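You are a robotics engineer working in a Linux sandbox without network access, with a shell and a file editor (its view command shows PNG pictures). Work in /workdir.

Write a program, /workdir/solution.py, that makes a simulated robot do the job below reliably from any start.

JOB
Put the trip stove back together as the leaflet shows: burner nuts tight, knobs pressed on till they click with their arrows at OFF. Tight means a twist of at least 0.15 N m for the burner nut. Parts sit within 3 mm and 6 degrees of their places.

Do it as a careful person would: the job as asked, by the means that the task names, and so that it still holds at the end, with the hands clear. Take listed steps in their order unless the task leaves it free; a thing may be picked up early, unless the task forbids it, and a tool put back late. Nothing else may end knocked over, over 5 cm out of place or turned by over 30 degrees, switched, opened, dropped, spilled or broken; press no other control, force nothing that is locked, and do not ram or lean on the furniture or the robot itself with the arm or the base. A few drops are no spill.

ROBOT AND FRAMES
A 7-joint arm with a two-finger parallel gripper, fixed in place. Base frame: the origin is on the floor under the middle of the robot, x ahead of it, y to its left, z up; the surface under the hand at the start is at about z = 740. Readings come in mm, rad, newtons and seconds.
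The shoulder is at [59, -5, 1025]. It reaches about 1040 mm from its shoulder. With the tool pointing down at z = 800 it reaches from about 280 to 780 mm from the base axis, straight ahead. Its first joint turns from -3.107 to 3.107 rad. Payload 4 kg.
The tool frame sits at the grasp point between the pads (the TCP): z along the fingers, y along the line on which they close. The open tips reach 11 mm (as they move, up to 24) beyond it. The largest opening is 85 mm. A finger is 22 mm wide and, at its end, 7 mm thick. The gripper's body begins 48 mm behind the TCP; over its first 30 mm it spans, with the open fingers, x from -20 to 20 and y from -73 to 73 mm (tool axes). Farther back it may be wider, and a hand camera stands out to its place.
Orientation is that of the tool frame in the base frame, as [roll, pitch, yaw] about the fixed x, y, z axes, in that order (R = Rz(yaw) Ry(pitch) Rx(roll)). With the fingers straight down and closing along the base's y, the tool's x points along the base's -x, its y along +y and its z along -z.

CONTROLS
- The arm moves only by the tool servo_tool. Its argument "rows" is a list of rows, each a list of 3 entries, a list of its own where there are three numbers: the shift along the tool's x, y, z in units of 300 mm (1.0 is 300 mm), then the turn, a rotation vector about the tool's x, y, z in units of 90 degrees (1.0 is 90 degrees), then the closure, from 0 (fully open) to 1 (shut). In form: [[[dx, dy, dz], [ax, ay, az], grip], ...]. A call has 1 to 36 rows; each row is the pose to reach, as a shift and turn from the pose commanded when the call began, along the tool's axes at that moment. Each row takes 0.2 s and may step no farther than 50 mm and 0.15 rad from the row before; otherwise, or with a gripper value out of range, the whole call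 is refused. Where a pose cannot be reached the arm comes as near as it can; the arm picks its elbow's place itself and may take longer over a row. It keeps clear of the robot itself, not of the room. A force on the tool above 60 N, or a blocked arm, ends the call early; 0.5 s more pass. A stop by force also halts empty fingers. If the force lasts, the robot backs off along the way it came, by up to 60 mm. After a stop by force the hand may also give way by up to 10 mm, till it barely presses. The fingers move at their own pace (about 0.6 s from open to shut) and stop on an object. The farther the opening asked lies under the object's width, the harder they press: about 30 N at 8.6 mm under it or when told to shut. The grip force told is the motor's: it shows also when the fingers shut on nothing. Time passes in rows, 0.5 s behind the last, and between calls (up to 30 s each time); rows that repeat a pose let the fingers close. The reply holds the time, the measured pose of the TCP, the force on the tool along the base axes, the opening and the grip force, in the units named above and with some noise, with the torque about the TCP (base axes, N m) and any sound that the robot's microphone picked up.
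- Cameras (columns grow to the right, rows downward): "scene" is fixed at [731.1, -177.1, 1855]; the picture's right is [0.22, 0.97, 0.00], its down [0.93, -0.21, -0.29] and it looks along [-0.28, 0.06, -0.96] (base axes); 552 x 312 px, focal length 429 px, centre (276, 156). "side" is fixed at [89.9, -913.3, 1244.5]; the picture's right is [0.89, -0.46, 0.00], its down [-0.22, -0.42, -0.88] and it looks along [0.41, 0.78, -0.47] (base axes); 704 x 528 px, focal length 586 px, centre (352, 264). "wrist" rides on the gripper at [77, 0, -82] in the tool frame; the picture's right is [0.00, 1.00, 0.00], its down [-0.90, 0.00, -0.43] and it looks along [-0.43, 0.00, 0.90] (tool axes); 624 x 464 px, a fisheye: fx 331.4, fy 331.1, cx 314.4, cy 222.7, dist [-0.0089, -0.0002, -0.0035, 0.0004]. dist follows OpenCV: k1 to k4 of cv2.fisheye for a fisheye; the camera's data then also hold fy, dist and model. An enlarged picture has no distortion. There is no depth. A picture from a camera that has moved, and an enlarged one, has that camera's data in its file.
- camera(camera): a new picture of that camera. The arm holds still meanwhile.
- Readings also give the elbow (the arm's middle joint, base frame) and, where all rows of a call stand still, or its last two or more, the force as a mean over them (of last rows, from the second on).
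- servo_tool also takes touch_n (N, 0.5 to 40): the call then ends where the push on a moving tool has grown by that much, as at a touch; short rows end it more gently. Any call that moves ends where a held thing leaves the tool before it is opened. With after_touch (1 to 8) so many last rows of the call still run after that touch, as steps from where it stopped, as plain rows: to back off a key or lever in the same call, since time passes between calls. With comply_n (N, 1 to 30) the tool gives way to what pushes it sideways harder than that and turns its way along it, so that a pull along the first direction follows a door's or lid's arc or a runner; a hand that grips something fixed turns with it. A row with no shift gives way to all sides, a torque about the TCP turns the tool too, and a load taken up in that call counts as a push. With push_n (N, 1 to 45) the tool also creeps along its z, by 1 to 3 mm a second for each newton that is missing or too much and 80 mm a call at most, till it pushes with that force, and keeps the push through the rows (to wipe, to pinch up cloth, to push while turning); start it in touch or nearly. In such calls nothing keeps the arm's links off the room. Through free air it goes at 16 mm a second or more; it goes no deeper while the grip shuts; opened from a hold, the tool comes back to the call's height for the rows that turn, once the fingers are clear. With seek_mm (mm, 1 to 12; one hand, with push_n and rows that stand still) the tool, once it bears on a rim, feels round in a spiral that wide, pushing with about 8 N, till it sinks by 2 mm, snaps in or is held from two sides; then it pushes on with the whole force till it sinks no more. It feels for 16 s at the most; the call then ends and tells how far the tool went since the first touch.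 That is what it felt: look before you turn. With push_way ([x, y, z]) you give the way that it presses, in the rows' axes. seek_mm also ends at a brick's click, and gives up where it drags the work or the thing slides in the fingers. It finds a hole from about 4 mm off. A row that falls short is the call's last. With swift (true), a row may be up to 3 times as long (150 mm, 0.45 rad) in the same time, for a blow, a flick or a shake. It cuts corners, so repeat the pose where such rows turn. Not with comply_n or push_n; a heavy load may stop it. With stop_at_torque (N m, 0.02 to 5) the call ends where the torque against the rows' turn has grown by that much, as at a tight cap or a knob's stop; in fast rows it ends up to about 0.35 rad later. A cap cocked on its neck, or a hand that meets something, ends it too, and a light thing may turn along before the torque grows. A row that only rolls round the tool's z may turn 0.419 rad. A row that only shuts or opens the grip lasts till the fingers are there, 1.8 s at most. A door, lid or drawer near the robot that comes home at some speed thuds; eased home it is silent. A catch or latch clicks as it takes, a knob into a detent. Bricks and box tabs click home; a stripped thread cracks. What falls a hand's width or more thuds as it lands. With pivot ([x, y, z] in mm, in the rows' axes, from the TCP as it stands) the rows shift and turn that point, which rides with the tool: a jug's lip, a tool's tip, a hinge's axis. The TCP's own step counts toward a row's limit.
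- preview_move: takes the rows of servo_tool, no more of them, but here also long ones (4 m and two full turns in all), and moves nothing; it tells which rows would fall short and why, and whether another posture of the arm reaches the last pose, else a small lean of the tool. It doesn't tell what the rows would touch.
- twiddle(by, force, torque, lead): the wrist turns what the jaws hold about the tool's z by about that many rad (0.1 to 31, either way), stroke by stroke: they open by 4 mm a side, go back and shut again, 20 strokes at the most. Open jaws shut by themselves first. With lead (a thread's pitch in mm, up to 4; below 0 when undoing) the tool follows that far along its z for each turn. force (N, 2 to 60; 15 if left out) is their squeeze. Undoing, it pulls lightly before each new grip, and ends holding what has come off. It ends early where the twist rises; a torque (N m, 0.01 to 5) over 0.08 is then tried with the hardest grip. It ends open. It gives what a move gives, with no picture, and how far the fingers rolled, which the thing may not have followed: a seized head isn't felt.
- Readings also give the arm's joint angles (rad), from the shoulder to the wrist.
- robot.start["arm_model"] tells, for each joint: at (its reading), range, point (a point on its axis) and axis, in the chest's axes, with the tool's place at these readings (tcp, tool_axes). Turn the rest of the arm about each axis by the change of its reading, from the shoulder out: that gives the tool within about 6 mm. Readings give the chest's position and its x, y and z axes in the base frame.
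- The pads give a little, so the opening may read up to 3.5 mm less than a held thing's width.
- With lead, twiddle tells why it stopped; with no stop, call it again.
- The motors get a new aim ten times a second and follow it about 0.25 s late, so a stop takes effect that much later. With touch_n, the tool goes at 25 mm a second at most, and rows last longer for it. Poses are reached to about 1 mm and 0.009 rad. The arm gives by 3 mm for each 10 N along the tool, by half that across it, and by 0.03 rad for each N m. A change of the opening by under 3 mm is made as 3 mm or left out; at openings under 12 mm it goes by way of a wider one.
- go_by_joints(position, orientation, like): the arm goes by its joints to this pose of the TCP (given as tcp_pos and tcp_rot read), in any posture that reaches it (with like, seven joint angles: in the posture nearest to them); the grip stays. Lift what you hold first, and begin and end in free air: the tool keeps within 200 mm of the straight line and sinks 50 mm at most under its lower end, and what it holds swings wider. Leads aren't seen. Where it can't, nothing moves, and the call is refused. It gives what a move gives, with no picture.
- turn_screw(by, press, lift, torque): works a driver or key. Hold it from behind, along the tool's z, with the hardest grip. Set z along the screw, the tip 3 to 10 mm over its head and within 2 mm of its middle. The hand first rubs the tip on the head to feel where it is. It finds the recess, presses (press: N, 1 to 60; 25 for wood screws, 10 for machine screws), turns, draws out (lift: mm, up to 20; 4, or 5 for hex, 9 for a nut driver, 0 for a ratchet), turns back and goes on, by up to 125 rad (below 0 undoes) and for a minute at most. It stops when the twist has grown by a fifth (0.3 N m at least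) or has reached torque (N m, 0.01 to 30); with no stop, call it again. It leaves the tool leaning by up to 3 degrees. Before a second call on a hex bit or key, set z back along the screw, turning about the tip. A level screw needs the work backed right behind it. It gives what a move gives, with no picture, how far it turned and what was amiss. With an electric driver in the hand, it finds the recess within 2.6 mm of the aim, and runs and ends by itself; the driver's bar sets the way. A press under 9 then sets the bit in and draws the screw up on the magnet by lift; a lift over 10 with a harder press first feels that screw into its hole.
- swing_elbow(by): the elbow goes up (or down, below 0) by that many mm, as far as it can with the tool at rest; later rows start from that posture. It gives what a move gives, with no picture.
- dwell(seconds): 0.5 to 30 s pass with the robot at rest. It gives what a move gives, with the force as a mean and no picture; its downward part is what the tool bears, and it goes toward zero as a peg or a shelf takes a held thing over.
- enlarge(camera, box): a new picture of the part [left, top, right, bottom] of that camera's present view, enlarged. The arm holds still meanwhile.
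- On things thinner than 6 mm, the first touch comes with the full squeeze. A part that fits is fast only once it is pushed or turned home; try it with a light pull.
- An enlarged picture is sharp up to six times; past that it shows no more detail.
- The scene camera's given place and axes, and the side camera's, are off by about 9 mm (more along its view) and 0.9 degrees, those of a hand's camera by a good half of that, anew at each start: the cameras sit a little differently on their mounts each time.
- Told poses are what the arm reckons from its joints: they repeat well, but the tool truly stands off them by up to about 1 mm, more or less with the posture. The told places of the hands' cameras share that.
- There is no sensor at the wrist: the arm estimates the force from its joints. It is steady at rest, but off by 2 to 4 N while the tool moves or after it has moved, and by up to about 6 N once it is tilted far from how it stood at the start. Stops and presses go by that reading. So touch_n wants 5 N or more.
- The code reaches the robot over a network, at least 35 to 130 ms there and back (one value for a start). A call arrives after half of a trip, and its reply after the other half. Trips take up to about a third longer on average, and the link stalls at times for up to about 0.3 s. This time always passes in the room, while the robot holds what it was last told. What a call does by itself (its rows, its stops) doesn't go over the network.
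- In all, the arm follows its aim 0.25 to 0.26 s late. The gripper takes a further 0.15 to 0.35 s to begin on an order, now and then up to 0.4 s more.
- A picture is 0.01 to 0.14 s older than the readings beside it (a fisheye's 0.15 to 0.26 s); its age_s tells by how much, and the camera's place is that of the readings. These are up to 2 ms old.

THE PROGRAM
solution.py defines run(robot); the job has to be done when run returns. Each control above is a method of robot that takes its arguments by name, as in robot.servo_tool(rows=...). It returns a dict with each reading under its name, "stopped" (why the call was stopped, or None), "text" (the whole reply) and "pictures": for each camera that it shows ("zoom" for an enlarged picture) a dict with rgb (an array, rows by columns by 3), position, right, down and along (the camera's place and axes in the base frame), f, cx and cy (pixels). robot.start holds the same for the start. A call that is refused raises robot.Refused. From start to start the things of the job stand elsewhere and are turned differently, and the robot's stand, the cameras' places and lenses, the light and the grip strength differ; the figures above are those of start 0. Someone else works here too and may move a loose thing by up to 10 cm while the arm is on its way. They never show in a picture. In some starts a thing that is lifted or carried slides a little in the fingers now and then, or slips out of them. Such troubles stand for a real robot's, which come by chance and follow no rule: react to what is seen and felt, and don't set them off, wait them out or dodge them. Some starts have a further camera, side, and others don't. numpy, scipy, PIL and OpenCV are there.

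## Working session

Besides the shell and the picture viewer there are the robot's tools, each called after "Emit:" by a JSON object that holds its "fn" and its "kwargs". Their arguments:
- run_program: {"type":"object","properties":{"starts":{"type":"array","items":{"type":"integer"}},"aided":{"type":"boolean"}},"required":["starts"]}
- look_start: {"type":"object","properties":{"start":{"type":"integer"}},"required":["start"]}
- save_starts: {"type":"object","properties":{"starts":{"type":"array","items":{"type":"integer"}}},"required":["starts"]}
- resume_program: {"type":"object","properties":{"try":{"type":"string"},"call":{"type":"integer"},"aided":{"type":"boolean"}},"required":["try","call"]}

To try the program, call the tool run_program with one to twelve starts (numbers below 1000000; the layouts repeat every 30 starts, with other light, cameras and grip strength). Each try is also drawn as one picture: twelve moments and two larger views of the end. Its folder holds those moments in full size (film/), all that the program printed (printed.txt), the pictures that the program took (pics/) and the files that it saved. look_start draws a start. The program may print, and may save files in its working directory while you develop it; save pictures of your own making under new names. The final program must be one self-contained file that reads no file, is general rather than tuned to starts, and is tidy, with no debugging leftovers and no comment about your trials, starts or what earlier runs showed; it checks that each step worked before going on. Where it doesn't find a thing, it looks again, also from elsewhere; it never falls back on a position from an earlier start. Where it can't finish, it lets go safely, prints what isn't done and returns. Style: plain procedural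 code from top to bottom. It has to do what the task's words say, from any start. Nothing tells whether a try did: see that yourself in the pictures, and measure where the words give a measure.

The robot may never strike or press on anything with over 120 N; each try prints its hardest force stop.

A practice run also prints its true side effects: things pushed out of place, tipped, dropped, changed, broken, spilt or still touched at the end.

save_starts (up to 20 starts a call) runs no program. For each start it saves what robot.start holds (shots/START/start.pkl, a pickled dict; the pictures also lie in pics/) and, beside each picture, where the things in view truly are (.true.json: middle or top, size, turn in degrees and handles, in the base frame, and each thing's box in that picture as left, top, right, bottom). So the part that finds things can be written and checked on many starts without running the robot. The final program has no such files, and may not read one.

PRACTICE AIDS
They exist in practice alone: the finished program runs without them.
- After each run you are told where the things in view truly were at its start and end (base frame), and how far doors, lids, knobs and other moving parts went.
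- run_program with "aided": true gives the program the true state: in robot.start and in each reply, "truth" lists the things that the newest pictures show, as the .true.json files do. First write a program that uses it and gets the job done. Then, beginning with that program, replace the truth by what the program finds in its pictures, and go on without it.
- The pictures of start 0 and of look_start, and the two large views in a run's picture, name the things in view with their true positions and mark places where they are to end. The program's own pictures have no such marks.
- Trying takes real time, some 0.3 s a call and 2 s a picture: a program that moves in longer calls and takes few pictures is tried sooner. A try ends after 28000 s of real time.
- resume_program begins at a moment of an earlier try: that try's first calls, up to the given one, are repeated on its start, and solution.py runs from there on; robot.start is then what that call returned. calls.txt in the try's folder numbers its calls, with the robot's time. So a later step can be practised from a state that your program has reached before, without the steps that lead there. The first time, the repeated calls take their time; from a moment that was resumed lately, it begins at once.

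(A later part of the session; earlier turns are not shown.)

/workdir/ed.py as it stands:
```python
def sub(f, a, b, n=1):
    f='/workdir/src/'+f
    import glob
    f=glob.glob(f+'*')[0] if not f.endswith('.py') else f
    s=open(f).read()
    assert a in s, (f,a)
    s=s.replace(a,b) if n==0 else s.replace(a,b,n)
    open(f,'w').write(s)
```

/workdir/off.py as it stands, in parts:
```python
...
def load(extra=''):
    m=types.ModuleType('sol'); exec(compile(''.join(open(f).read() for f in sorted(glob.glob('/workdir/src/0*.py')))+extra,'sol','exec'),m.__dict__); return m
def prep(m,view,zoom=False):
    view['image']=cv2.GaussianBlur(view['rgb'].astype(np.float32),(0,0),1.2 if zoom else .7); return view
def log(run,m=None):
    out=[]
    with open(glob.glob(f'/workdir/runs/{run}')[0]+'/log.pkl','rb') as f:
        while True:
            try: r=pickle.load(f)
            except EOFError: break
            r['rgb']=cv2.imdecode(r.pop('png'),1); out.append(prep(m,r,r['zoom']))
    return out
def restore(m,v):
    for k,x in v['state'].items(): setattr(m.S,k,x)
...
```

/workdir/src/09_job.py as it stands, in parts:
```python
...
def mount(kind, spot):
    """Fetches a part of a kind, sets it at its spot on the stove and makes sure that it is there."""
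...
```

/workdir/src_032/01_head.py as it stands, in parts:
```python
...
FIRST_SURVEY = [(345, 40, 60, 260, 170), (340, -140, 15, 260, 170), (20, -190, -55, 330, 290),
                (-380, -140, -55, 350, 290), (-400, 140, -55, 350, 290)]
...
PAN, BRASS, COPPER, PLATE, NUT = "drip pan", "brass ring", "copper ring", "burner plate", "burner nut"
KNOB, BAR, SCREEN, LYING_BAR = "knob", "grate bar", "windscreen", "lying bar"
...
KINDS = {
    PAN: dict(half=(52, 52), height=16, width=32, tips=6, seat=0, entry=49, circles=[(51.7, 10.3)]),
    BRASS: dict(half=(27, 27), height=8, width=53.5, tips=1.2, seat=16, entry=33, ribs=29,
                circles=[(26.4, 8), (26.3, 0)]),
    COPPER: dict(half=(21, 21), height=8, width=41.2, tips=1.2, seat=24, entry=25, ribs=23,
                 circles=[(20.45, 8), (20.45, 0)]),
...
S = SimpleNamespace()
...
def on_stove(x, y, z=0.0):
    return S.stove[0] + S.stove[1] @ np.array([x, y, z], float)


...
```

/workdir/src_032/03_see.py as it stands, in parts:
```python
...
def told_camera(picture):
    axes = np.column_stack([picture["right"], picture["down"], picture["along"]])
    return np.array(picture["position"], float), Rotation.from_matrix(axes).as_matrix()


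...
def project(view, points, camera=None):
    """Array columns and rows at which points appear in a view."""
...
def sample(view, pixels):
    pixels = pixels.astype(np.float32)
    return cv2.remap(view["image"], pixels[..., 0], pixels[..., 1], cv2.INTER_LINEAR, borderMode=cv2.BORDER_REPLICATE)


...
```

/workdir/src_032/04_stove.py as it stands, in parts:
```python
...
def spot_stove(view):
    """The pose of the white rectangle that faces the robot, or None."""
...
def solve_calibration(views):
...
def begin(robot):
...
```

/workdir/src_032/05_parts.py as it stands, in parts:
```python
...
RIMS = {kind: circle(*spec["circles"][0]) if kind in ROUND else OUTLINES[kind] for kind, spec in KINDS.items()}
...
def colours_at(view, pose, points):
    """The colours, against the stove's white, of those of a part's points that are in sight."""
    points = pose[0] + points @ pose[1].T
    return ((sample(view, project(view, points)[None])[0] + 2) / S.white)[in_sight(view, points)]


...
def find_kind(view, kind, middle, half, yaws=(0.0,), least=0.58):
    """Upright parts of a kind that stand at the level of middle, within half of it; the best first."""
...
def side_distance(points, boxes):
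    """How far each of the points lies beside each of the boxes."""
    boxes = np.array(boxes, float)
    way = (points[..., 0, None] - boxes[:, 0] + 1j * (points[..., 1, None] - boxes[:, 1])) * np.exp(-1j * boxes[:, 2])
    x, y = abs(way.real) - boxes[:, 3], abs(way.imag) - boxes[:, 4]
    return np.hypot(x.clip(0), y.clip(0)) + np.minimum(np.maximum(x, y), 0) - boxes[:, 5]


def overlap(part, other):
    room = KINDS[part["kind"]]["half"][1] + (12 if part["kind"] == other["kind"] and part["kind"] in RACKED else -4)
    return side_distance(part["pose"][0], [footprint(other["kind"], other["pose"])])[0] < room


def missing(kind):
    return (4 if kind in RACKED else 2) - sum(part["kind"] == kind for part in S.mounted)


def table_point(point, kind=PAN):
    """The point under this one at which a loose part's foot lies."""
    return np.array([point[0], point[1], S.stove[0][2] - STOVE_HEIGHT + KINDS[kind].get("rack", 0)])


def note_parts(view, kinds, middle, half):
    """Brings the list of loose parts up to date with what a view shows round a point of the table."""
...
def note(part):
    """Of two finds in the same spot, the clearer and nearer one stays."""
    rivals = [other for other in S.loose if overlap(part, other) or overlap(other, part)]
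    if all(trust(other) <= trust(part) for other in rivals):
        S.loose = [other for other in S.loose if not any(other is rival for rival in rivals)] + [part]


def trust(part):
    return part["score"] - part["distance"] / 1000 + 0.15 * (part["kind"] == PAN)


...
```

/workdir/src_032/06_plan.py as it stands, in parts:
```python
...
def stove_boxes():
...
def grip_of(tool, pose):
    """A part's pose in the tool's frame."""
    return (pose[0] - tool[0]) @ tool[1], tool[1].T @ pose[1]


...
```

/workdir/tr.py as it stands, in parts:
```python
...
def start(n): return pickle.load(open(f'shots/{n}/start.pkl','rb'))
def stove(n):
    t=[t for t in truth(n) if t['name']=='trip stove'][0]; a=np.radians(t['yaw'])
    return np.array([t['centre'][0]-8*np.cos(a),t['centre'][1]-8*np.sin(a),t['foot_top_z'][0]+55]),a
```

```bash
cd /workdir && sed -n 115,200p src/07_take.py; cat src/04_stove.py; cat off.py
```

```text
def grasp(part, plan):
    """Takes a part and draws it out of its rack. Gives what is held, or None."""
    kind, fallen = part["kind"], "fallen" in part
    pick, opening, taken, placed = plan
    line = taken[1][:, 2]
    above = lifted(pick, depth_of(kind) + 8, line)
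    if fallen:
        shape, boxes = hand_shape(opening), obstacles(part)
        if clearance([pick], shape, boxes) < -4:
            say("BLOCKED", kind, clearance([pick], shape, boxes))
            return None
        above = max((lifted(above, more, line) for more in (0, 20, 40, 60)),
                    key=lambda pose: min(12, clearance([pose, lifted(pose, 22, line)], shape, boxes)))
    S.closure = 1 - opening / FULL_OPENING
    near = np.linalg.norm(above[1] - S.aim[1]) < 0.3 and np.hypot(*(above[0] - S.aim[0])[:2]) < 8
    arrived = (near or travel(lifted(above, 22, line))) and settle(*above)
    if not arrived or kind in ROUND and not fallen and not is_there(kind, taken):
        rise(40)
        return None
    if kind == SCREEN and not fallen:
        make_room(part, opening)
    short = lower_to(pick[0][2], 7, line)
    say("grasp", kind, "short %.1f" % short, (S.now["stopped"] or "")[:20], "lean %.2f" % -np.arcsin(pick[1][:, 0] @ line), "open", opening, "FALLEN" * fallen)
    if short < (16 if kind == SCREEN else 3 + 2 * fallen):
        if S.now["stopped"]:
            rise(1.2)
        jaws(0)
    say("shut", S.now["grip_width"], S.now["grip_force"], S.now["ft_force"])
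    if not in_hand(kind):
        jaws(opening)
        move(*lifted(above, 22, line))
        return None
    grip = grip_of(tool_pose(), taken)[0] * [1, 0, 1], grip_of(pick, taken)[1]
    forget(part)
    if kind not in ROUND or fallen:
        rise(28, step=10)
    S.held = dict(kind=kind, grip=grip, pitch=np.arcsin(pick[1][:, 0] @ line), fallen=fallen,
                  origin=part.get("origin", taken), placed=grip_of(S.stove, placed))
    return S.held


def let_go(kind):
    jaws(KINDS[kind]["width"] + {BAR: 7, SCREEN: 22}.get(kind, 10))
    rise(depth_of(kind) + 36)
    pause()
    S.held = None


def set_down(held, pose):
    """Sets a held part down on the table, or in its rack, where it feels for a screen's slot."""
    kind, (position, axes) = held["kind"], pose
    for y in (0, 3.5, -3.5, 0) if kind == SCREEN else (0,):
        goal = carrying((position + y * axes[:, 1], axes), held["grip"])
        if not travel(lifted(goal, depth_of(kind) + 30), held) and not in_hand(kind):
            break
        settle(*lifted(goal, depth_of(kind) + 25))
        if lower_to(goal[0][2] - 5, 8) < 9:
            break
    let_go(kind)


def fetch(kind, place, avoid):
    """Finds a loose part and takes it. Gives what is held, or None."""
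    part = choose(kind)
    plan = plan_grasp(part, place, avoid)
    for _ in range(3):
        S.closure = 1 - min(FULL_OPENING, KINDS[kind]["width"] + 16) / FULL_OPENING
        fresh = closer_look(part, plan[0])
        if fresh is None:
            look_round(part["pose"][0], kind)
            return None
        shift = (fresh["pose"][0] - part["pose"][0]) @ part["pose"][1]
        part, plan = fresh, plan_grasp(fresh, place, avoid)
        if np.hypot(*shift[:2]) < 12 and (kind in ROUND or abs(shift[1]) < 4):
            break
    avoid.append(yaw_of(plan[2][1]))
    return grasp(part, plan)


# ---------------------------------------------------------------- finding the stove

def spot_stove(view):
    """The pose of the white rectangle that faces the robot, or None."""
    middle = view["tool"][0] * [1, 1, 0] + (TABLE_Z + STOVE_HEIGHT) * UP
    points, colours, seen = plan_view(view, middle, 640, 4.0)
    field = edge_field(cv2.GaussianBlur(np.log(colours[..., 2] + 20), (0, 0), 1.6), seen, 0.04, 1)
    whiteness = colours[..., 2] / (colours[..., 0] + 10) * seen
    whiteness = cv2.blur(whiteness, (40, 40)) / (cv2.blur(seen * 1.0, (40, 40)) + 1e-3)
    best = (-1.0, None)
    for yaw in bearing(middle) - np.pi / 2 + np.arange(-1.3, 1.3, 0.04):
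        score = votes(field, STOVE_OUTLINE, yaw, 4.0, 1) * whiteness
        cell = np.unravel_index(score.argmax(), score.shape)
        if score[cell] > best[0]:
            best = score[cell], (points[cell], about_z(yaw))
    pose = fit([view], STOVE_OUTLINE, best[1], (20, 20, 10, 0.02, 0.02, 0.05), (20, 12, 6, 3))
    share, good = support(view, STOVE_OUTLINE, pose, 2.0)
    return (pose[0], about_z(yaw_of(pose[1]))) if share > 0.45 and good > 0.7 else None


def calibrate():
    """Fits the stove's pose and the true place of the hand's camera to views of the white top."""
    views = []
    for x, y, z, turn, lean in ((0, -60, 280, 0, -0.23), (-115, 0, 135, 1.57, 0), (0, -20, 110, 0, 0.3),
                                (115, 0, 135, -1.57, 0), (0, 0, 110, 0, -0.42)):
        goal = on_stove(x, y, z), attitude(back_heading() + turn, lean)
        follow(between(S.aim, goal) + [goal] * 2)
        views.append(look())
    quality = solve_calibration(views)
    bare = np.array([[x, y, 0] for x in (-180, -20, 20, 180) for y in (-30, 0, 30, 55)])
    S.white = np.median(sample(views[0], project(views[0], S.stove[0] + bare @ S.stove[1].T)[None])[0], axis=0)
    return views if quality > 0.7 else None


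def solve_calibration(views):
    rough = S.stove
    slack = np.array([6, 6, 6, 0.01, 0.01, 0.01, 20, 20, 20, 0.05])

    def unpack(amounts):
        values = amounts * slack
        return values[:6], shifted(rough, np.r_[values[6:9], 0, 0, values[9]])

    def errors(amounts, found):
        fix, stove = unpack(amounts)
        return np.concatenate([misfit(view, edges, stove, corrected(view["camera"], fix))
                               for view, edges in zip(views, found)] + [0.3 * amounts])

    seen = [fit([view], STOVE_OUTLINE, rough, (10, 10, 10, 0.02, 0.02, 0.02), (16, 8, 3)) for view in views]
    amounts = np.zeros(10)
    for reach in (3.0, 2.0, 1.5):
        found = [clear_edges(view, STOVE_OUTLINE, pose, reach) for view, pose in zip(views, seen)]
        loss = "soft_l1" if reach > 2 else "cauchy"
        amounts = least_squares(errors, amounts, args=(found,), loss=loss, f_scale=0.4).x
        S.fix, S.stove = unpack(amounts)
        seen = [S.stove] * len(views)
    return np.mean([support(view, STOVE_OUTLINE, S.stove, 1.0)[1] for view in views])


def find_stove():
    """Finds the stove and calibrates the camera on it. Gives the views that were taken of it."""
    for heading in (0.25, -0.3, 0.8, -0.85, 1.35):
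        S.stove, S.fix = None, np.zeros(6)
        go_home(heading)
        S.stove = spot_stove(look())
        views = None if S.stove is None else calibrate()
        if views:
            return views
    raise GiveUp("the stove was not found")


def open_outline(view, held):
    """The stretches of the stove's outline that no screen hides."""
    points = S.stove[0] + STOVE_OUTLINE[:, :3] @ S.stove[1].T
    lines = points[:, None] + (view["camera"][0] - points)[:, None] * np.linspace(0, 1, 80)[:, None]
    screens = [part["pose"] for part in S.mounted if part["kind"] == SCREEN]
    screens += [held_pose(held)] if held is not None and held["kind"] == SCREEN else []
    hidden = np.zeros(len(points), bool)
    for position, axes in screens:
        hidden |= (abs((lines - position) @ axes - 54 * UP) < [94, 6, 58]).all(-1).any(-1)
    return STOVE_OUTLINE[~hidden]


def stove_in_place(held):
    view = look()
    outline = open_outline(view, held)
    share, good = support(view, outline, S.stove, 1.8)
    return share * len(outline) < 25 or good > 0.4


def overview():
    return on_stove(0, -60, 280), attitude(back_heading(), -0.23)


def find_stove_again(held):
    """Looks at the stove from above. If it has moved, the parts on it have gone along."""
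    travel(overview(), held)
    if stove_in_place(held):
        return
    old, S.stove = S.stove, None
    new = spot_stove(look())
    S.stove = old if new is None else (np.array([*new[0][:2], old[0][2]]), new[1])
    travel(overview(), held)
    view = look()
    S.stove = fit([view], open_outline(view, held), S.stove, (5, 5, 0, 0, 0, 0.02), (6, 3, 1.5))
    for part in S.mounted:
        position, axes = grip_of(old, part["pose"])
        part["pose"] = on_stove(*position), S.stove[1] @ axes


def viewpoint(point, distance, slants=(0, 0.12, -0.12, 0.25, -0.25, 0.37, 0.5, 0.62)):
    """A pose from which the camera looks down on a point, at the first of the slants that is within reach."""
    heading = bearing(point)
    poses = []
    for slant in slants:
        axes = attitude(heading, -0.23 - slant)
        eye = point + about_z(heading) @ [-distance * np.sin(slant), 0, distance * np.cos(slant)]
        poses.append((eye - axes @ S.mount[0], axes))
    return min(poses, key=reach_fault)


def begin(robot):
    S.robot, S.now, S.lens = robot, robot.start, robot.start["pictures"]["wrist"]
    S.aim = tool_pose()
    S.closure = 0.0
    first, second = S.now["arm_model"]["point"][:2]
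    S.shoulder = S.now["chest position"] + np.array([first[0], first[1], second[2]]) @ S.now["chest axes"]
    eye, axes = told_camera(S.lens)
    S.mount = (eye - S.aim[0]) @ S.aim[1], S.aim[1].T @ axes
    S.fix, S.stove, S.loose, S.mounted, S.lost, S.held = np.zeros(6), None, [], [], {}, None
import glob,pickle,cv2,numpy as np,types,sys
def load(extra=''):
    m=types.ModuleType('sol'); exec(compile(''.join(open(f).read() for f in sorted(glob.glob('/workdir/src/0*.py')))+extra,'sol','exec'),m.__dict__); return m
def prep(m,view,zoom=False):
    view['image']=cv2.GaussianBlur(view['rgb'].astype(np.float32),(0,0),1.2 if zoom else .7); return view
def log(run,m=None):
    out=[]
    with open(glob.glob(f'/workdir/runs/{run}')[0]+'/log.pkl','rb') as f:
        while True:
            try: r=pickle.load(f)
            except EOFError: break
            r['rgb']=cv2.imdecode(r.pop('png'),1); out.append(prep(m,r,r['zoom']))
    return out
def restore(m,v):
    for k,x in v['state'].items(): setattr(m.S,k,x)
np.set_printoptions(precision=2,suppress=True,linewidth=200)
```

```bash
cd /workdir && python3 - <<'E'
import cv2,numpy as np
d='runs/032_start1034/pics/'
names=['026_wrist','029_wrist','031_wrist','333_zoom','335_wrist','337_wrist']
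ims=[cv2.resize(cv2.imread(d+n+'.png'),(624,464)) for n in names]
for n,i in zip(names,ims): cv2.putText(i,n,(5,20),0,.7,(0,255,255),2)
cv2.imwrite('v/a.png',np.vstack([np.hstack(ims[:3]),np.hstack(ims[3:])]))
E
cat runs/032_start1034/pics/335_wrist.json
```

```text
{"position": [356.2, -171.6, 1070.7], "right": [-0.5104, -0.86, 0.0029], "down": [-0.8403, 0.4995, 0.2109], "along": [-0.1829, 0.1052, -0.9775], "f": 331.4, "cx": 314.4, "cy": 222.7, "fy": 331.1, "dist": [-0.0089, -0.0002, -0.0035, 0.0004], "model": "fisheye", "age_s": 0.229}
```

View /workdir/v/a.png

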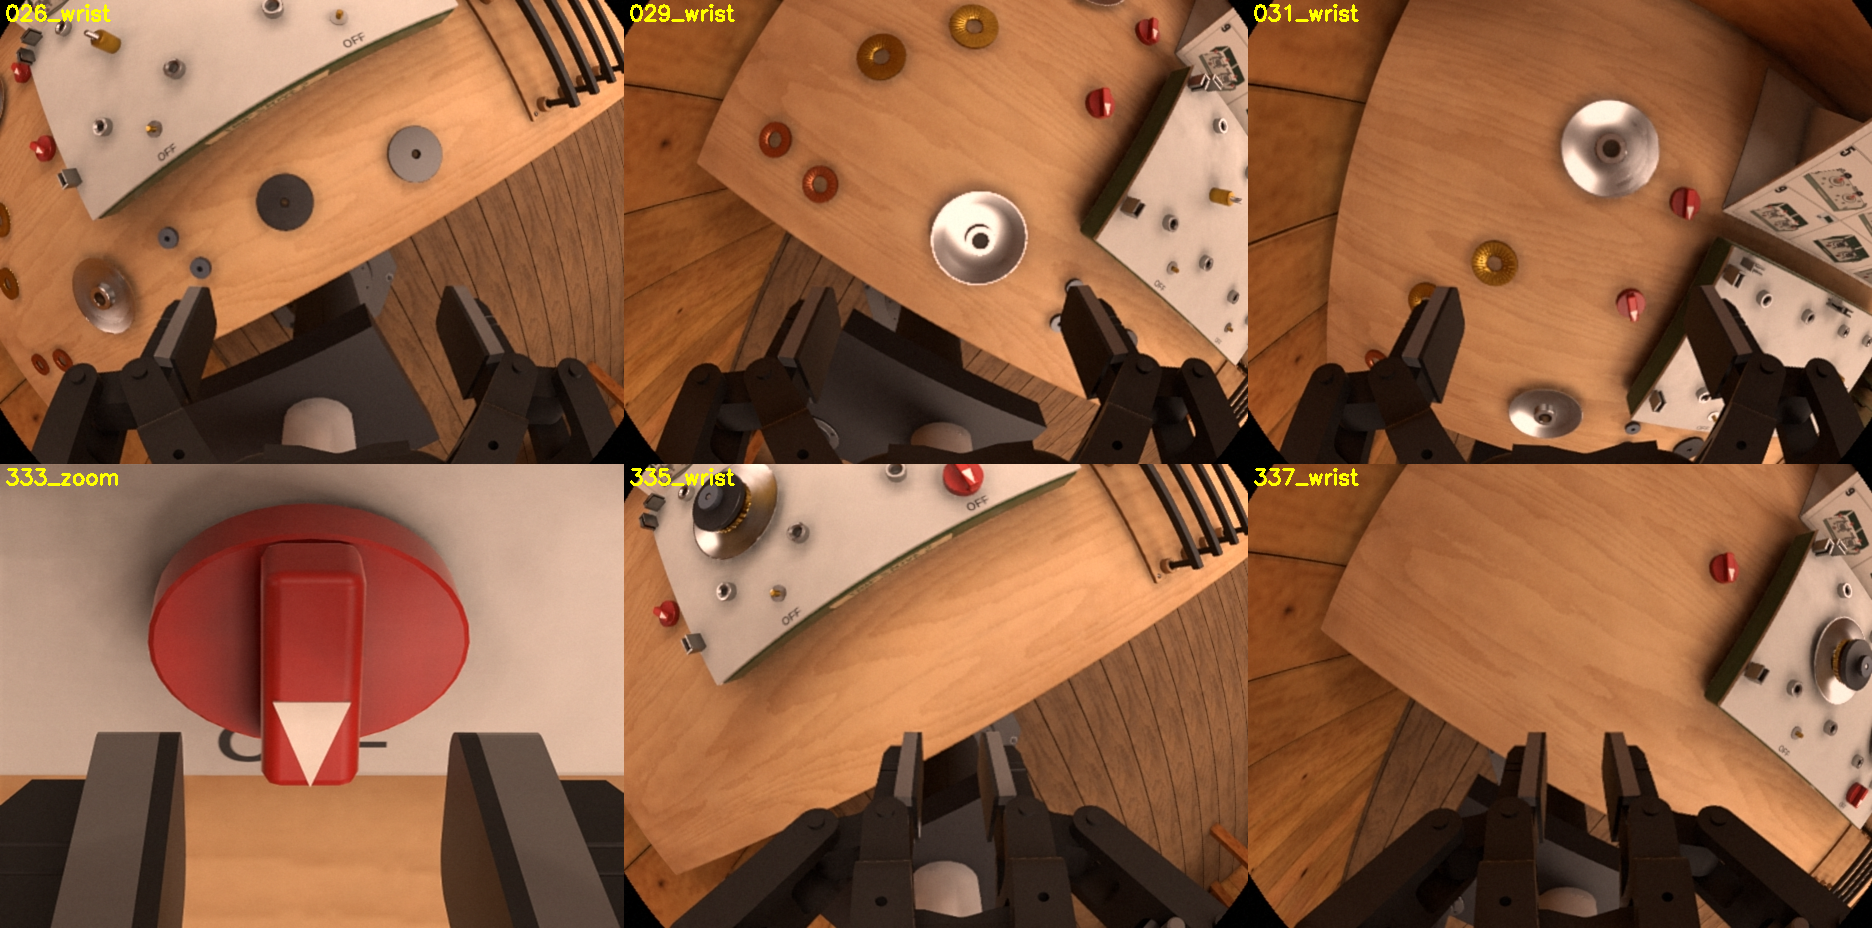

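Emit:
{"fn": "save_starts", "kwargs": {"starts": [1034]}}

```text
shots/1034: start.pkl, pics/000_scene.true.json, pics/000_wrist.true.json, pics/000_side.true.json
```

```bash
cd /workdir && cat src/05b_strays.py; ls runs | wc -l; ls runs/*/log.pkl | wc -l; du -sh runs
```

```text
# ---------------------------------------------------------------- finding a part that has fallen

def middle_of(kind, pose):
    return pose[0] + pose[1][:, 2] * KINDS[kind]["height"] / 2


def is_known(kind, pose):
    """Whether a pose is, near enough, that of a part which is on the lists."""
    return any(np.linalg.norm(middle_of(kind, pose) - middle_of(part["kind"], part["pose"])) < 9
               for part in S.loose + S.mounted if part["kind"] == kind)


def inside_stove(points):
    x, y, z = np.moveaxis((points - S.stove[0]) @ S.stove[1], -1, 0)
    return (abs(x) < 202) & (abs(y) < 117) & (z < -6)


def find_fallen_round(kind, views, point, half):
    """A round part that may lie tilted, on the stove or on another part, or None."""
    def judge(seed, tilt=(0, 0)):
        pose = shifted(seed["pose"], np.r_[0, 0, 0, tilt, 0.0])
        pose = fit(views, OUTLINES[kind], pose, (5, 5, 12, 0.2, 0.2, 0), (5, 2.5, 1.2))
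        stray = not is_known(kind, pose) and any(right_colour(view, kind, pose) for view in views)
        score = agreement(views, OUTLINES[kind], pose, 0.7) - 0.1 * tilt_of(pose[1])
        return dict(kind=kind, pose=pose, score=stray * score)

    seeds = []
    for view in views:
        for level in (0, 12, 55, 67, 79, 91):
            seeds += find_kind(view, kind, table_point(point) + level * UP, half, least=0.33)[:4]
    seeds = sorted((seed for seed in seeds if not is_known(kind, seed["pose"])), key=lambda seed: -judge(seed)["score"])
    tilts = (0, 0), (0.25, 0), (-0.25, 0), (0, 0.25), (0, -0.25)
    found = [judge(seed, tilt) for seed in seeds[:10] for tilt in tilts]
    return max((part for part in found if part["score"] > 0.5), key=lambda part: part["score"], default=None)


def is_upturned(views, kind, pose):
    """Whether a knob shows no white arrow, or a ring none of its ribs."""
    if kind == KNOB:
        colours = [colours_at(view, pose, circle(6, KINDS[KNOB]["height"])[:, :3]) for view in views]
        return np.median([max(seen[:, 1] / seen[:, 0], default=0.7) for seen in colours]) < 0.7
    if kind in (BRASS, COPPER):
        track = pose[0] + circle(0.72 * KINDS[kind]["half"][0], KINDS[kind]["height"])[:, :3] @ pose[1].T
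        shades = [np.log(sample(view, project(view, track)[None])[0].mean(1) + 10) for view in views]
        ribs = 2 * abs(np.fft.rfft(shades))[:, KINDS[kind]["ribs"]] / len(track)
        say("ribs", ribs * 100)
        return ribs.max() < 0.012
    return False


def iron_volume(views, corner, counts, cell):
    """For each cell of a block of space, how deep it lies in the dark grey patches of all views."""
    points = corner + cell * np.stack(np.meshgrid(*map(np.arange, counts), indexing="ij"), -1).reshape(-1, counts[2], 3)
    depths = []
    for view in views:
        red, green, blue = np.moveaxis((view["image"] + 6) / S.white, -1, 0)
        iron = ((blue > 0.85 * red) & (red > 0.85 * green) & (green < 0.55)).astype(np.uint8)
        depth = cv2.distanceTransform(iron, cv2.DIST_L2, 5) - cv2.distanceTransform(1 - iron, cv2.DIST_L2, 5)
        scale = np.linalg.norm(points - view["camera"][0], axis=-1) / view["f"]
        depth = sample(dict(image=depth), project(view, points)) * scale
        depths.append(np.where(in_sight(view, points), depth.clip(-12, 5), np.nan))
    seen = np.isfinite(depths).sum(0)
    volume = np.where(seen > 1, np.nansum(depths, 0) / np.maximum(seen, 1), -4)
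    return np.where(inside_stove(points), -12, volume).reshape(counts), points.reshape(*counts, 3)


def find_fallen_bar(views, point, half):
    """A bar that may lie anyhow, or None: many guesses, each bettered by small random steps."""
    cell, corner = 3.0, table_point(point) - [half + 80, half + 80, 3]
    volume, points = iron_volume(views, corner, (int((half + 80) / 1.5),) * 2 + (50,), cell)
    known = [footprint(part["kind"], part["pose"]) for part in S.loose + S.mounted if part["kind"] in (BAR, PLATE)]
    dark = np.argwhere(volume > -4)
    for box in known:
        places = points[tuple(dark.T)]
        volume[tuple(dark[(side_distance(places, [box])[:, 0] < 4) & (abs(places[:, 2] - box[6] + 6) < 26)].T)] = -4
    rail = np.array([[x, 0, 0] for x in np.linspace(-74, 74, 13)])
    shape = np.vstack([rail, [[x, 0, -z] for x in (-70, 70) for z in np.linspace(12, 54, 6)]])

    def scores(guesses, model):
        axes = Rotation.from_euler("xyz", guesses[:, 3:]).as_matrix()
        places = (guesses[:, None, :3] + model @ axes.transpose(0, 2, 1) - corner) / cell
        return map_coordinates(volume, np.moveaxis(places, -1, 0), order=1, cval=-12).mean(1)

    seeds, random = points[volume > 1.5], np.random.default_rng(0)
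    if not len(seeds):
        return None
    guesses = np.hstack([random.choice(seeds, 150000), random.uniform([0, -0.7, 0], [0, 0.7, np.pi], (150000, 3))])
    guesses = np.repeat(guesses[np.argsort(-scores(guesses, rail))[:250]], 12, 0)
    guesses[:, 3] = random.uniform(-np.pi, np.pi, len(guesses))
    for size in np.geomspace(7, 0.2, 120):
        noise = random.normal(size=guesses.shape) * (random.random(guesses.shape) < 0.4)
        others = guesses + size * noise * [1, 1, 1, 0.04, 0.015, 0.015]
        old, new = scores(guesses, shape), scores(others, shape)
        kept = np.argsort(-np.maximum(old, new))[:int(len(old) * 0.98)]
        guesses = np.where((new > old)[:, None], others, guesses)[kept]
    kind, axes = BAR, Rotation.from_euler("xyz", guesses[0, 3:]).as_matrix()
    if tilt_of(axes) > 0.85:
        side = np.copysign(1, axes[2, 1])
        kind, axes = LYING_BAR, axes @ [[-side, 0, 0], [0, 0, side], [0, 1, 0]]
    pose = guesses[0, :3] - (57 if kind == BAR else 5) * axes[:, 2], axes
    pose = fit(views, OUTLINES[kind], pose, (2, 2, 2, 0.15 * (kind != BAR), 0.03, 0.02), (4, 2.5, 1.5))
    score = agreement(views, OUTLINES[kind], pose, 1.0)
    real = score > 0.55 and not is_known(kind, pose) and not inside_stove(pose[0])
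    return dict(kind=kind, pose=pose, score=score) if real else None


def unrolled(pose):
    """The pose of a lying bar, turned about its rail till fingers can come at it from above."""
    along = pose[1][:, 0]
    across = np.cross(UP, along) / np.hypot(*along[:2])
    axes = np.column_stack([along, across, np.cross(along, across)])
    return middle_of(LYING_BAR, pose) - axes[:, 2] * KINDS[LYING_BAR]["height"] / 2, axes
182
156
13G	runs
```

```bash
cd /workdir && cat > x51.py <<'E'
import off,numpy as np,cv2,json,pickle,types,glob
from scipy.spatial.transform import Rotation
m=off.load('\ndef say(*a): pass\n')
st=pickle.load(open('shots/1034/start.pkl','rb'))
m.begin(types.SimpleNamespace(start=st))
d='runs/032_start1034/pics/'
def V(n,op=85):
    v=json.load(open(d+n+'.json')); v['rgb']=cv2.imread(d+n+'.png')[...,::-1].copy()
    v['camera']=m.told_camera(v); ax=v['camera'][1]@m.S.mount[1].T
    v['tool']=v['camera'][0]-ax@m.S.mount[0],ax; v['opening']=op
    return off.prep(m,v,'zoom' in n)
m.S.stove=m.spot_stove(V('005_wrist'))
views=[V('%03d_wrist'%i) for i in (7,10,12,15,17)]
print(m.solve_calibration(views),m.S.stove[0])
bare = np.array([[x, y, 0] for x in (-180, -20, 20, 180) for y in (-30, 0, 30, 55)])
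m.S.white = np.median(m.sample(views[0], m.project(views[0], m.S.stove[0] + bare @ m.S.stove[1].T)[None])[0], axis=0); print(m.S.white)
if __name__=='__main__':
  rc=m.right_colour
  for n in ['029_wrist','031_wrist','337_wrist','341_wrist','343_wrist','345_wrist']:
    v=V(n,85 if n<'1' else 22)
    m.right_colour=lambda *a:True
    for p in m.find_kind(v,m.KNOB,m.table_point(m.on_stove(-270,70)),110,least=.4)[:4]:
        rim=m.RIMS[m.KNOB]; c=m.colours_at(v,p['pose'],rim[:,:3]-17*.3*rim[:,3:6])
        print(n,m.grip_of(m.S.stove,p['pose'])[0],'%.2f'%p['score'],np.median(c[:,::2]/c[:,1:2],0),np.median(c,0),rc(v,m.KNOB,p['pose']))
E
python3 x51.py
```

```text
0.925802472118751 [ 545.35 -153.88  795.73]
[204.74 169.52 145.93]
029_wrist [-271.59    5.99  -55.  ] 0.72 [3.34 0.83] [0.59 0.17 0.14] True
029_wrist [-264.59  133.82  -55.  ] 0.53 [3.28 0.73] [0.54 0.17 0.12] False
031_wrist [-265.51  141.63  -55.  ] 0.77 [2.38 0.95] [0.61 0.26 0.25] True
031_wrist [-272.25   13.86  -55.  ] 0.55 [1.69 1.  ] [0.81 0.49 0.49] True
031_wrist [-323.99  159.31  -55.  ] 0.42 [0.99 1.04] [1.01 1.01 1.06] False
031_wrist [-202.99  105.88  -55.  ] 0.40 [1.2  0.43] [0.17 0.15 0.06] False
337_wrist [-268.     10.54  -55.  ] 0.74 [3.26 0.91] [0.62 0.19 0.17] True
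341_wrist [-202.76  105.78  -55.  ] 0.45 [1.13 0.39] [0.18 0.15 0.06] False
345_wrist [-276.     10.46  -55.  ] 0.64 [3.37 0.72] [0.49 0.13 0.1 ] False
```

```bash
cd /workdir && cat > x52.py <<'E'
from x51 import *
def show(t): print(t,[(p['kind'],tuple(m.grip_of(m.S.stove,p['pose'])[0][:2].round()),round(float(p['score']),2),round(float(m.trust(p)),2)) for p in m.S.loose if p['kind'] in m.ROUND and m.grip_of(m.S.stove,p['pose'])[0][0]<-200])
for n,(x,y,z,dd,half) in zip(['026_wrist','029_wrist','031_wrist'],m.FIRST_SURVEY[2:]):
    m.note_parts(V(n),m.ROUND,m.on_stove(x,y),half); show(n)
for n,(x,y,z,dd,half) in zip(['335_wrist','337_wrist','341_wrist'],m.FIRST_SURVEY[2:]):
    m.note_parts(V(n,22),[m.KNOB],m.on_stove(x,y),half); show(n)
E
python3 x52.py; sed -n 1,40p runs/032_start1034/calls.txt | tr '\n' ';'
```

```text
0.925802472118751 [ 545.35 -153.88  795.73]
[204.74 169.52 145.93]
026_wrist []
029_wrist [('drip pan', (np.float64(-299.0), np.float64(-195.0)), 0.95, 0.74), ('brass ring', (np.float64(-494.0), np.float64(-88.0)), 0.98, 0.61), ('brass ring', (np.float64(-431.0), np.float64(-4.0)), 0.96, 0.58), ('copper ring', (np.float64(-551.0), np.float64(-227.0)), 0.97, 0.57), ('copper ring', (np.float64(-476.0), np.float64(-240.0)), 0.97, 0.59), ('copper ring', (np.float64(-271.0), np.float64(11.0)), 0.75, 0.36)]
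031_wrist [('drip pan', (np.float64(-299.0), np.float64(-195.0)), 0.95, 0.74), ('brass ring', (np.float64(-494.0), np.float64(-88.0)), 0.98, 0.61), ('copper ring', (np.float64(-551.0), np.float64(-227.0)), 0.97, 0.57), ('copper ring', (np.float64(-476.0), np.float64(-240.0)), 0.97, 0.59), ('copper ring', (np.float64(-271.0), np.float64(11.0)), 0.75, 0.36), ('drip pan', (np.float64(-361.0), np.float64(161.0)), 0.94, 0.74), ('brass ring', (np.float64(-432.0), np.float64(-3.0)), 0.97, 0.59), ('knob', (np.float64(-262.0), np.float64(142.0)), 0.76, 0.38)]
335_wrist [('drip pan', (np.float64(-299.0), np.float64(-195.0)), 0.95, 0.74), ('brass ring', (np.float64(-494.0), np.float64(-88.0)), 0.98, 0.61), ('copper ring', (np.float64(-551.0), np.float64(-227.0)), 0.97, 0.57), ('copper ring', (np.float64(-476.0), np.float64(-240.0)), 0.97, 0.59), ('copper ring', (np.float64(-271.0), np.float64(11.0)), 0.75, 0.36), ('drip pan', (np.float64(-361.0), np.float64(161.0)), 0.94, 0.74), ('brass ring', (np.float64(-432.0), np.float64(-3.0)), 0.97, 0.59), ('knob', (np.float64(-262.0), np.float64(142.0)), 0.76, 0.38)]
337_wrist [('drip pan', (np.float64(-299.0), np.float64(-195.0)), 0.95, 0.74), ('brass ring', (np.float64(-494.0), np.float64(-88.0)), 0.98, 0.61), ('copper ring', (np.float64(-551.0), np.float64(-227.0)), 0.97, 0.57), ('copper ring', (np.float64(-476.0), np.float64(-240.0)), 0.97, 0.59), ('copper ring', (np.float64(-271.0), np.float64(11.0)), 0.75, 0.36), ('drip pan', (np.float64(-361.0), np.float64(161.0)), 0.94, 0.74), ('brass ring', (np.float64(-432.0), np.float64(-3.0)), 0.97, 0.59), ('knob', (np.float64(-262.0), np.float64(142.0)), 0.76, 0.38)]
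341_wrist [('drip pan', (np.float64(-299.0), np.float64(-195.0)), 0.95, 0.74), ('brass ring', (np.float64(-494.0), np.float64(-88.0)), 0.98, 0.61), ('copper ring', (np.float64(-551.0), np.float64(-227.0)), 0.97, 0.57), ('copper ring', (np.float64(-476.0), np.float64(-240.0)), 0.97, 0.59), ('copper ring', (np.float64(-271.0), np.float64(11.0)), 0.75, 0.36), ('drip pan', (np.float64(-361.0), np.float64(161.0)), 0.94, 0.74), ('brass ring', (np.float64(-432.0), np.float64(-3.0)), 0.97, 0.59), ('knob', (np.float64(-262.0), np.float64(142.0)), 0.76, 0.38)]
1 1.3 s servo_tool;2 9.1 s go_by_joints;3 10.2 s servo_tool;4 10.3 s camera;5 13.3 s servo_tool;6 13.4 s camera;7 16.8 s servo_tool;8 16.9 s camera;9 20.3 s servo_tool;10 20.4 s camera;11 23.8 s servo_tool;12 23.9 s camera;13 27.5 s servo_tool;14 27.6 s camera;15 32.1 s servo_tool;16 32.2 s camera;17 37.9 s servo_tool;18 38.0 s camera;19 45.7 s servo_tool;20 45.8 s camera;21 51.3 s servo_tool;22 51.4 s camera;23 56.0 s servo_tool;24 56.1 s camera;25 61.7 s servo_tool;26 61.8 s enlarge;27 63.1 s servo_tool;28 63.9 s servo_tool;29 64.7 s servo_tool;30 65.5 s servo_tool;31 66.3 s servo_tool;32 66.4 s enlarge;33 68.0 s servo_tool;34 69.4 s servo_tool;35 75.8 s servo_tool;36 75.9 s camera;37 76.0 s enlarge;38 76.9 s servo_tool;39 77.7 s servo_tool;40 78.5 s servo_tool;
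```

```bash
cd /workdir && python3 - <<'E'
from ed import sub
sub('05_','''def trust(part):
    return part["score"] - part["distance"] / 1000 + 0.15 * (part["kind"] == PAN)
''','''def trust(part):
    """A find counts for little if there are as many clearer ones of its kind elsewhere as the stove still lacks."""
    clearer = sum(other["kind"] == part["kind"] and other["score"] > part["score"] and not overlap(part, other)
                  for other in S.loose)
    surplus = clearer >= missing(part["kind"])
    return part["score"] - part["distance"] / 1000 + 0.15 * (part["kind"] == PAN) - surplus
''')
E
python3 x52.py | sed 's/np.float64//g' | cut -c1-420
cat > x53.py <<'E'
import off,numpy as np,cv2,sys,glob,pickle,os,re
from multiprocessing import Pool
def first(run):
    out=[]
    try:
      with open(run+'/log.pkl','rb') as f:
        while len(out)<5:
            r=pickle.load(f)
            if r['t']>100: break
            if r['tag']=='survey': out.append(r)
    except EOFError: pass
    return out
if __name__=='__main__':
    D={}
    for run in sorted(glob.glob('runs/0*')):
        if not os.path.exists(run+'/log.pkl'): continue
        V=first(run); s=int(re.search(r'start(\d+)',run).group(1))
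        if len(V)==5 and 'white' in V[0]['state']: D[s]=(run,V)
    print(len(D),sorted(D)); pickle.dump(D,open('surveys.pkl','wb'))
E
python3 x53.py; nproc
```

```text
0.925802472118751 [ 545.35 -153.88  795.73]
[204.74 169.52 145.93]
026_wrist []
029_wrist [('drip pan', ((-299.0), (-195.0)), 0.95, 0.74), ('brass ring', ((-494.0), (-88.0)), 0.98, 0.61), ('brass ring', ((-431.0), (-4.0)), 0.96, 0.58), ('copper ring', ((-551.0), (-227.0)), 0.97, 0.57), ('copper ring', ((-476.0), (-240.0)), 0.97, 0.59), ('knob', ((-272.0), (6.0)), 0.72, 0.32)]
031_wrist [('drip pan', ((-299.0), (-195.0)), 0.95, 0.74), ('brass ring', ((-494.0), (-88.0)), 0.98, 0.61), ('copper ring', ((-551.0), (-227.0)), 0.97, 0.57), ('copper ring', ((-476.0), (-240.0)), 0.97, 0.59), ('knob', ((-272.0), (6.0)), 0.72, 0.32), ('drip pan', ((-361.0), (161.0)), 0.94, 0.74), ('brass ring', ((-432.0), (-3.0)), 0.97, 0.59), ('knob', ((-262.0), (142.0)), 0.76, 0.38)]
335_wrist [('drip pan', ((-299.0), (-195.0)), 0.95, 0.74), ('brass ring', ((-494.0), (-88.0)), 0.98, 0.61), ('copper ring', ((-551.0), (-227.0)), 0.97, 0.57), ('copper ring', ((-476.0), (-240.0)), 0.97, 0.59), ('knob', ((-272.0), (6.0)), 0.72, 0.32), ('drip pan', ((-361.0), (161.0)), 0.94, 0.74), ('brass ring', ((-432.0), (-3.0)), 0.97, 0.59), ('knob', ((-262.0), (142.0)), 0.76, 0.38)]
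337_wrist [('drip pan', ((-299.0), (-195.0)), 0.95, 0.74), ('brass ring', ((-494.0), (-88.0)), 0.98, 0.61), ('copper ring', ((-551.0), (-227.0)), 0.97, 0.57), ('copper ring', ((-476.0), (-240.0)), 0.97, 0.59), ('drip pan', ((-361.0), (161.0)), 0.94, 0.74), ('brass ring', ((-432.0), (-3.0)), 0.97, 0.59), ('knob', ((-262.0), (142.0)), 0.76, 0.38), ('knob', ((-268.0), (10.0)), 0.72, 0.33)]
341_wrist [('drip pan', ((-299.0), (-195.0)), 0.95, 0.74), ('brass ring', ((-494.0), (-88.0)), 0.98, 0.61), ('copper ring', ((-551.0), (-227.0)), 0.97, 0.57), ('copper ring', ((-476.0), (-240.0)), 0.97, 0.59), ('drip pan', ((-361.0), (161.0)), 0.94, 0.74), ('brass ring', ((-432.0), (-3.0)), 0.97, 0.59), ('knob', ((-262.0), (142.0)), 0.76, 0.38), ('knob', ((-268.0), (10.0)), 0.72, 0.33)]
2Traceback (most recent call last):
  File "/workdir/x53.py", line 17, in <module>
    V=first(run); s=int(re.search(r'start(\d+)',run).group(1))
  File "/workdir/x53.py", line 9, in first
    if r['t']>100: break
       ~^^^^^
TypeError: list indices must be integers or slices, not str
```

```bash
cd /workdir && sed -i "s/            if r\['t'\]>100: break/            if not isinstance(r,dict) or r['t']>100: break/" x53.py && python3 x53.py
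cat > x54.py <<'E'
import off,numpy as np,cv2,sys,pickle,collections
from multiprocessing import Pool
m=off.load('\ndef say(*a): pass\n')
D=pickle.load(open('surveys.pkl','rb'))
def work(s):
    run,V=D[s]; F=[]
    off.restore(m,V[0]); m.S.loose=[]; m.S.mounted=[]
    for v,(x,y,z,dd,half) in list(zip(V,m.FIRST_SURVEY))[2:]:
        v=dict(v); v['rgb']=cv2.imdecode(v['png'],1); off.prep(m,v)
        for kind in m.ROUND:
            for p in m.find_kind(v,kind,m.table_point(m.on_stove(x,y),kind),half):
                if m.side_distance(p['pose'][0],[m.stove_boxes()[0]])[0]>0:
                    rim=m.RIMS[kind]; c=m.colours_at(v,p['pose'],rim[:,:3]-m.KINDS[kind]['half'][1]*.3*rim[:,3:6])
                    p['col']=np.median(c[:,::2]/c[:,1:2],0); F.append(p)
    return s,F
if __name__=='__main__':
    with Pool(2) as P: R=dict(P.map(work,sorted(D)))
    pickle.dump(R,open('finds.pkl','wb'))
E
time python3 x54.py
```

```text
52 [0, 1, 2, 3, 4, 5, 6, 7, 8, 9, 10, 11, 12, 13, 14, 15, 16, 17, 19, 20, 21, 22, 23, 24, 26, 27, 28, 29, 32, 33, 34, 36, 45, 54, 62, 63, 64, 66, 75, 84, 1000, 1001, 1002, 1003, 1004, 1005, 1006, 1007, 1008, 1009, 1010, 1011]
real	1m9.503s
user	2m1.494s
sys	0m7.444s
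```

```bash
cd /workdir && cat > x55.py <<'E'
import off,numpy as np,pickle,collections
m=off.load('\ndef say(*a): pass\n')
D=pickle.load(open('surveys.pkl','rb')); R=pickle.load(open('finds.pkl','rb'))
new=m.trust
old=lambda part: part["score"] - part["distance"] / 1000 + 0.15 * (part["kind"] == m.PAN)
N={'drip pan':m.PAN,'brass flame ring':m.BRASS,'copper simmer ring':m.COPPER,'black burner plate':m.PLATE}
cols=collections.defaultdict(list)
for s in sorted(R):
    o=[]
    for t in (old,new):
        m.trust=t; off.restore(m,D[s][1][0]); m.S.loose=[]; m.S.mounted=[]
        for p in R[s]: m.note(p)
        o.append({k:sorted([round(float(p['score']),2) for p in m.S.loose if p['kind']==k])[::-1] for k in m.ROUND})
    odd=lambda d:{k:v for k,v in d.items() if len(v)!=2}
    if odd(o[0]) or odd(o[1]): print(s,'old',odd(o[0]),'| new',odd(o[1]))
    for k in m.ROUND:
        best=sorted([p for p in m.S.loose if p['kind']==k],key=lambda p:-p['score'])[:2]
        for p in R[s]:
            if p['kind']==k and any(np.linalg.norm(p['pose'][0]-b['pose'][0])<10 for b in best): cols[k].append([*p['col'],p['score']])
            elif p['kind']==k: cols['false '+k].append([*p['col'],p['score']])
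for k,v in cols.items(): print(k,len(v),'\n',np.percentile(v,[0,2,10,50,90,98,100],axis=0).T)
E
python3 x55.py
```

```text
3 old {'copper ring': [0.96, 0.79, 0.64]} | new {'copper ring': [0.96, 0.79, 0.64]}
7 old {'burner nut': [0.89, 0.87, 0.59]} | new {'burner nut': [0.89, 0.87, 0.59]}
8 old {'copper ring': [0.96, 0.96, 0.6]} | new {'copper ring': [0.96, 0.96, 0.6]}
12 old {'burner nut': [0.94, 0.85, 0.59]} | new {'burner nut': [0.94, 0.85, 0.59]}
19 old {'burner nut': [0.89, 0.87, 0.6]} | new {'burner nut': [0.89, 0.87, 0.6]}
22 old {'burner nut': [0.89, 0.87, 0.59]} | new {'burner nut': [0.89, 0.87, 0.59]}
23 old {'brass ring': [0.98, 0.97, 0.61]} | new {'brass ring': [0.98, 0.97, 0.61]}
24 old {'burner nut': [0.88, 0.87, 0.6]} | new {'burner nut': [0.88, 0.87, 0.6]}
27 old {'burner nut': [0.92, 0.88, 0.6]} | new {'burner nut': [0.92, 0.88, 0.6]}
33 old {'burner nut': [0.92, 0.89, 0.64]} | new {'copper ring': [0.96, 0.83, 0.63]}
54 old {'burner nut': [0.85, 0.85, 0.58]} | new {'burner nut': [0.85, 0.85, 0.58]}
63 old {'burner nut': [0.93, 0.88, 0.62]} | new {'copper ring': [0.96, 0.84, 0.63]}
84 old {'burner nut': [0.88, 0.87, 0.58]} | new {'burner nut': [0.88, 0.87, 0.58]}
1001 old {'burner nut': [0.93, 0.91, 0.61]} | new {'burner nut': [0.93, 0.91, 0.61]}
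1007 old {'burner nut': [0.91, 0.86, 0.6]} | new {'burner nut': [0.91, 0.86, 0.6]}
1008 old {'copper ring': [0.89, 0.76, 0.6]} | new {'copper ring': [0.89, 0.76, 0.6]}
drip pan 152 
 [[0.99 1.   1.   1.03 1.07 1.1  1.35]
 [0.74 0.92 0.98 1.01 1.03 1.03 1.03]
 [0.61 0.67 0.86 0.92 0.94 0.95 0.96]]
brass ring 127 
 [[1.21 1.23 1.36 1.55 1.85 1.92 1.96]
 [0.08 0.1  0.13 0.26 0.35 0.38 0.41]
 [0.58 0.59 0.74 0.96 0.98 0.98 0.99]]
false brass ring 14 
 [[1.42 1.46 1.59 1.78 2.09 2.28 2.32]
 [0.41 0.43 0.52 0.63 0.65 0.67 0.68]
 [0.59 0.59 0.59 0.61 0.64 0.66 0.66]]
copper ring 139 
 [[1.45 1.61 1.67 1.9  2.44 2.55 2.78]
 [0.29 0.33 0.37 0.6  0.65 0.67 0.71]
 [0.63 0.67 0.75 0.89 0.97 0.98 0.98]]
false copper ring 133 
 [[1.24 1.25 1.31 1.52 1.89 2.86 3.19]
 [0.11 0.12 0.17 0.31 0.74 0.83 0.88]
 [0.58 0.59 0.6  0.65 0.7  0.74 0.76]]
burner plate 104 
 [[0.97 0.98 0.98 1.   1.04 1.06 1.07]
 [0.96 0.97 1.02 1.03 1.04 1.05 1.05]
 [0.82 0.84 0.87 0.93 0.98 0.99 0.99]]
false burner plate 62 
 [[0.96 0.96 0.97 0.99 1.02 1.04 1.05]
 [0.96 0.98 0.99 1.03 1.06 1.07 1.08]
 [0.59 0.59 0.61 0.67 0.74 0.77 0.78]]
burner nut 154 
 [[0.92 0.93 0.94 0.97 0.98 1.01 1.09]
 [0.97 1.02 1.06 1.11 1.13 1.14 1.15]
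 [0.63 0.68 0.82 0.87 0.93 0.94 0.94]]
false burner nut 159 
 [[0.9  0.98 1.   1.06 1.17 1.23 1.26]
 [0.8  0.84 0.88 0.98 1.02 1.04 1.06]
 [0.58 0.58 0.62 0.92 0.95 0.96 0.96]]
knob 163 
 [[1.62 1.76 1.87 2.34 3.01 3.35 3.47]
 [0.8  0.85 0.92 0.97 1.   1.01 1.02]
 [0.59 0.59 0.62 0.73 0.87 0.93 0.95]]
```

```bash
cd /workdir && python3 - <<'E'
from ed import sub
sub('05_','or red > 3.5, SCREEN','or red > 3, SCREEN')
import glob,cv2,numpy as np,json
f=sorted(glob.glob('runs/032_start1027/pics/*_zoom.png'))[-16:]
ims=[]
for n in f:
    j=json.load(open(n[:-3]+'json')); print(n[-13:],j['position'])
    i=cv2.resize(cv2.imread(n),(400,300)); cv2.putText(i,n[-12:-9],(5,20),0,.7,(0,255,255),2); ims.append(i)
cv2.imwrite('v/a.png',np.vstack([np.hstack(ims[k:k+4]) for k in range(0,16,4)]))
E
tail -30 runs/032_start1027/calls.txt | tr '\n' ';'
```

```text
/524_zoom.png [600.7, -274.1, 978.4]
/531_zoom.png [583.4, -210.0, 1039.7]
/541_zoom.png [581.2, -209.8, 1039.8]
/543_zoom.png [582.6, -210.0, 1043.5]
/545_zoom.png [608.2, -183.5, 1043.3]
/547_zoom.png [606.7, 11.4, 1044.0]
/563_zoom.png [605.6, 12.2, 1043.3]
/580_zoom.png [604.7, 12.5, 1042.9]
/592_zoom.png [604.8, 11.8, 1043.2]
/608_zoom.png [605.2, 12.1, 1042.8]
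/628_zoom.png [605.6, 12.4, 1042.7]
/639_zoom.png [605.6, 12.1, 1042.8]
/650_zoom.png [606.1, 12.1, 1043.1]
/653_zoom.png [578.6, 190.8, 1043.5]
/667_zoom.png [578.0, 190.8, 1042.8]
/682_zoom.png [577.9, 190.9, 1042.4]
609 1178.2 s servo_tool;610 1179.0 s servo_tool;611 1179.8 s servo_tool;612 1180.5 s servo_tool;613 1182.3 s servo_tool;614 1183.2 s servo_tool;615 1184.3 s servo_tool;616 1185.3 s servo_tool;617 1186.1 s servo_tool;618 1187.5 s servo_tool;619 1188.5 s servo_tool;620 1189.5 s servo_tool;621 1189.6 s enlarge;622 1190.4 s servo_tool;623 1192.2 s servo_tool;624 1193.0 s servo_tool;625 1193.8 s servo_tool;626 1194.6 s servo_tool;627 1195.4 s servo_tool;628 1196.2 s servo_tool;629 1197.4 s servo_tool;630 1198.4 s servo_tool;631 1199.2 s servo_tool;632 1200.0 s servo_tool;633 1201.2 s servo_tool;634 1202.2 s servo_tool;635 1203.2 s servo_tool;636 1203.3 s enlarge;637 1204.3 s servo_tool;638 1205.9 s servo_tool;
```

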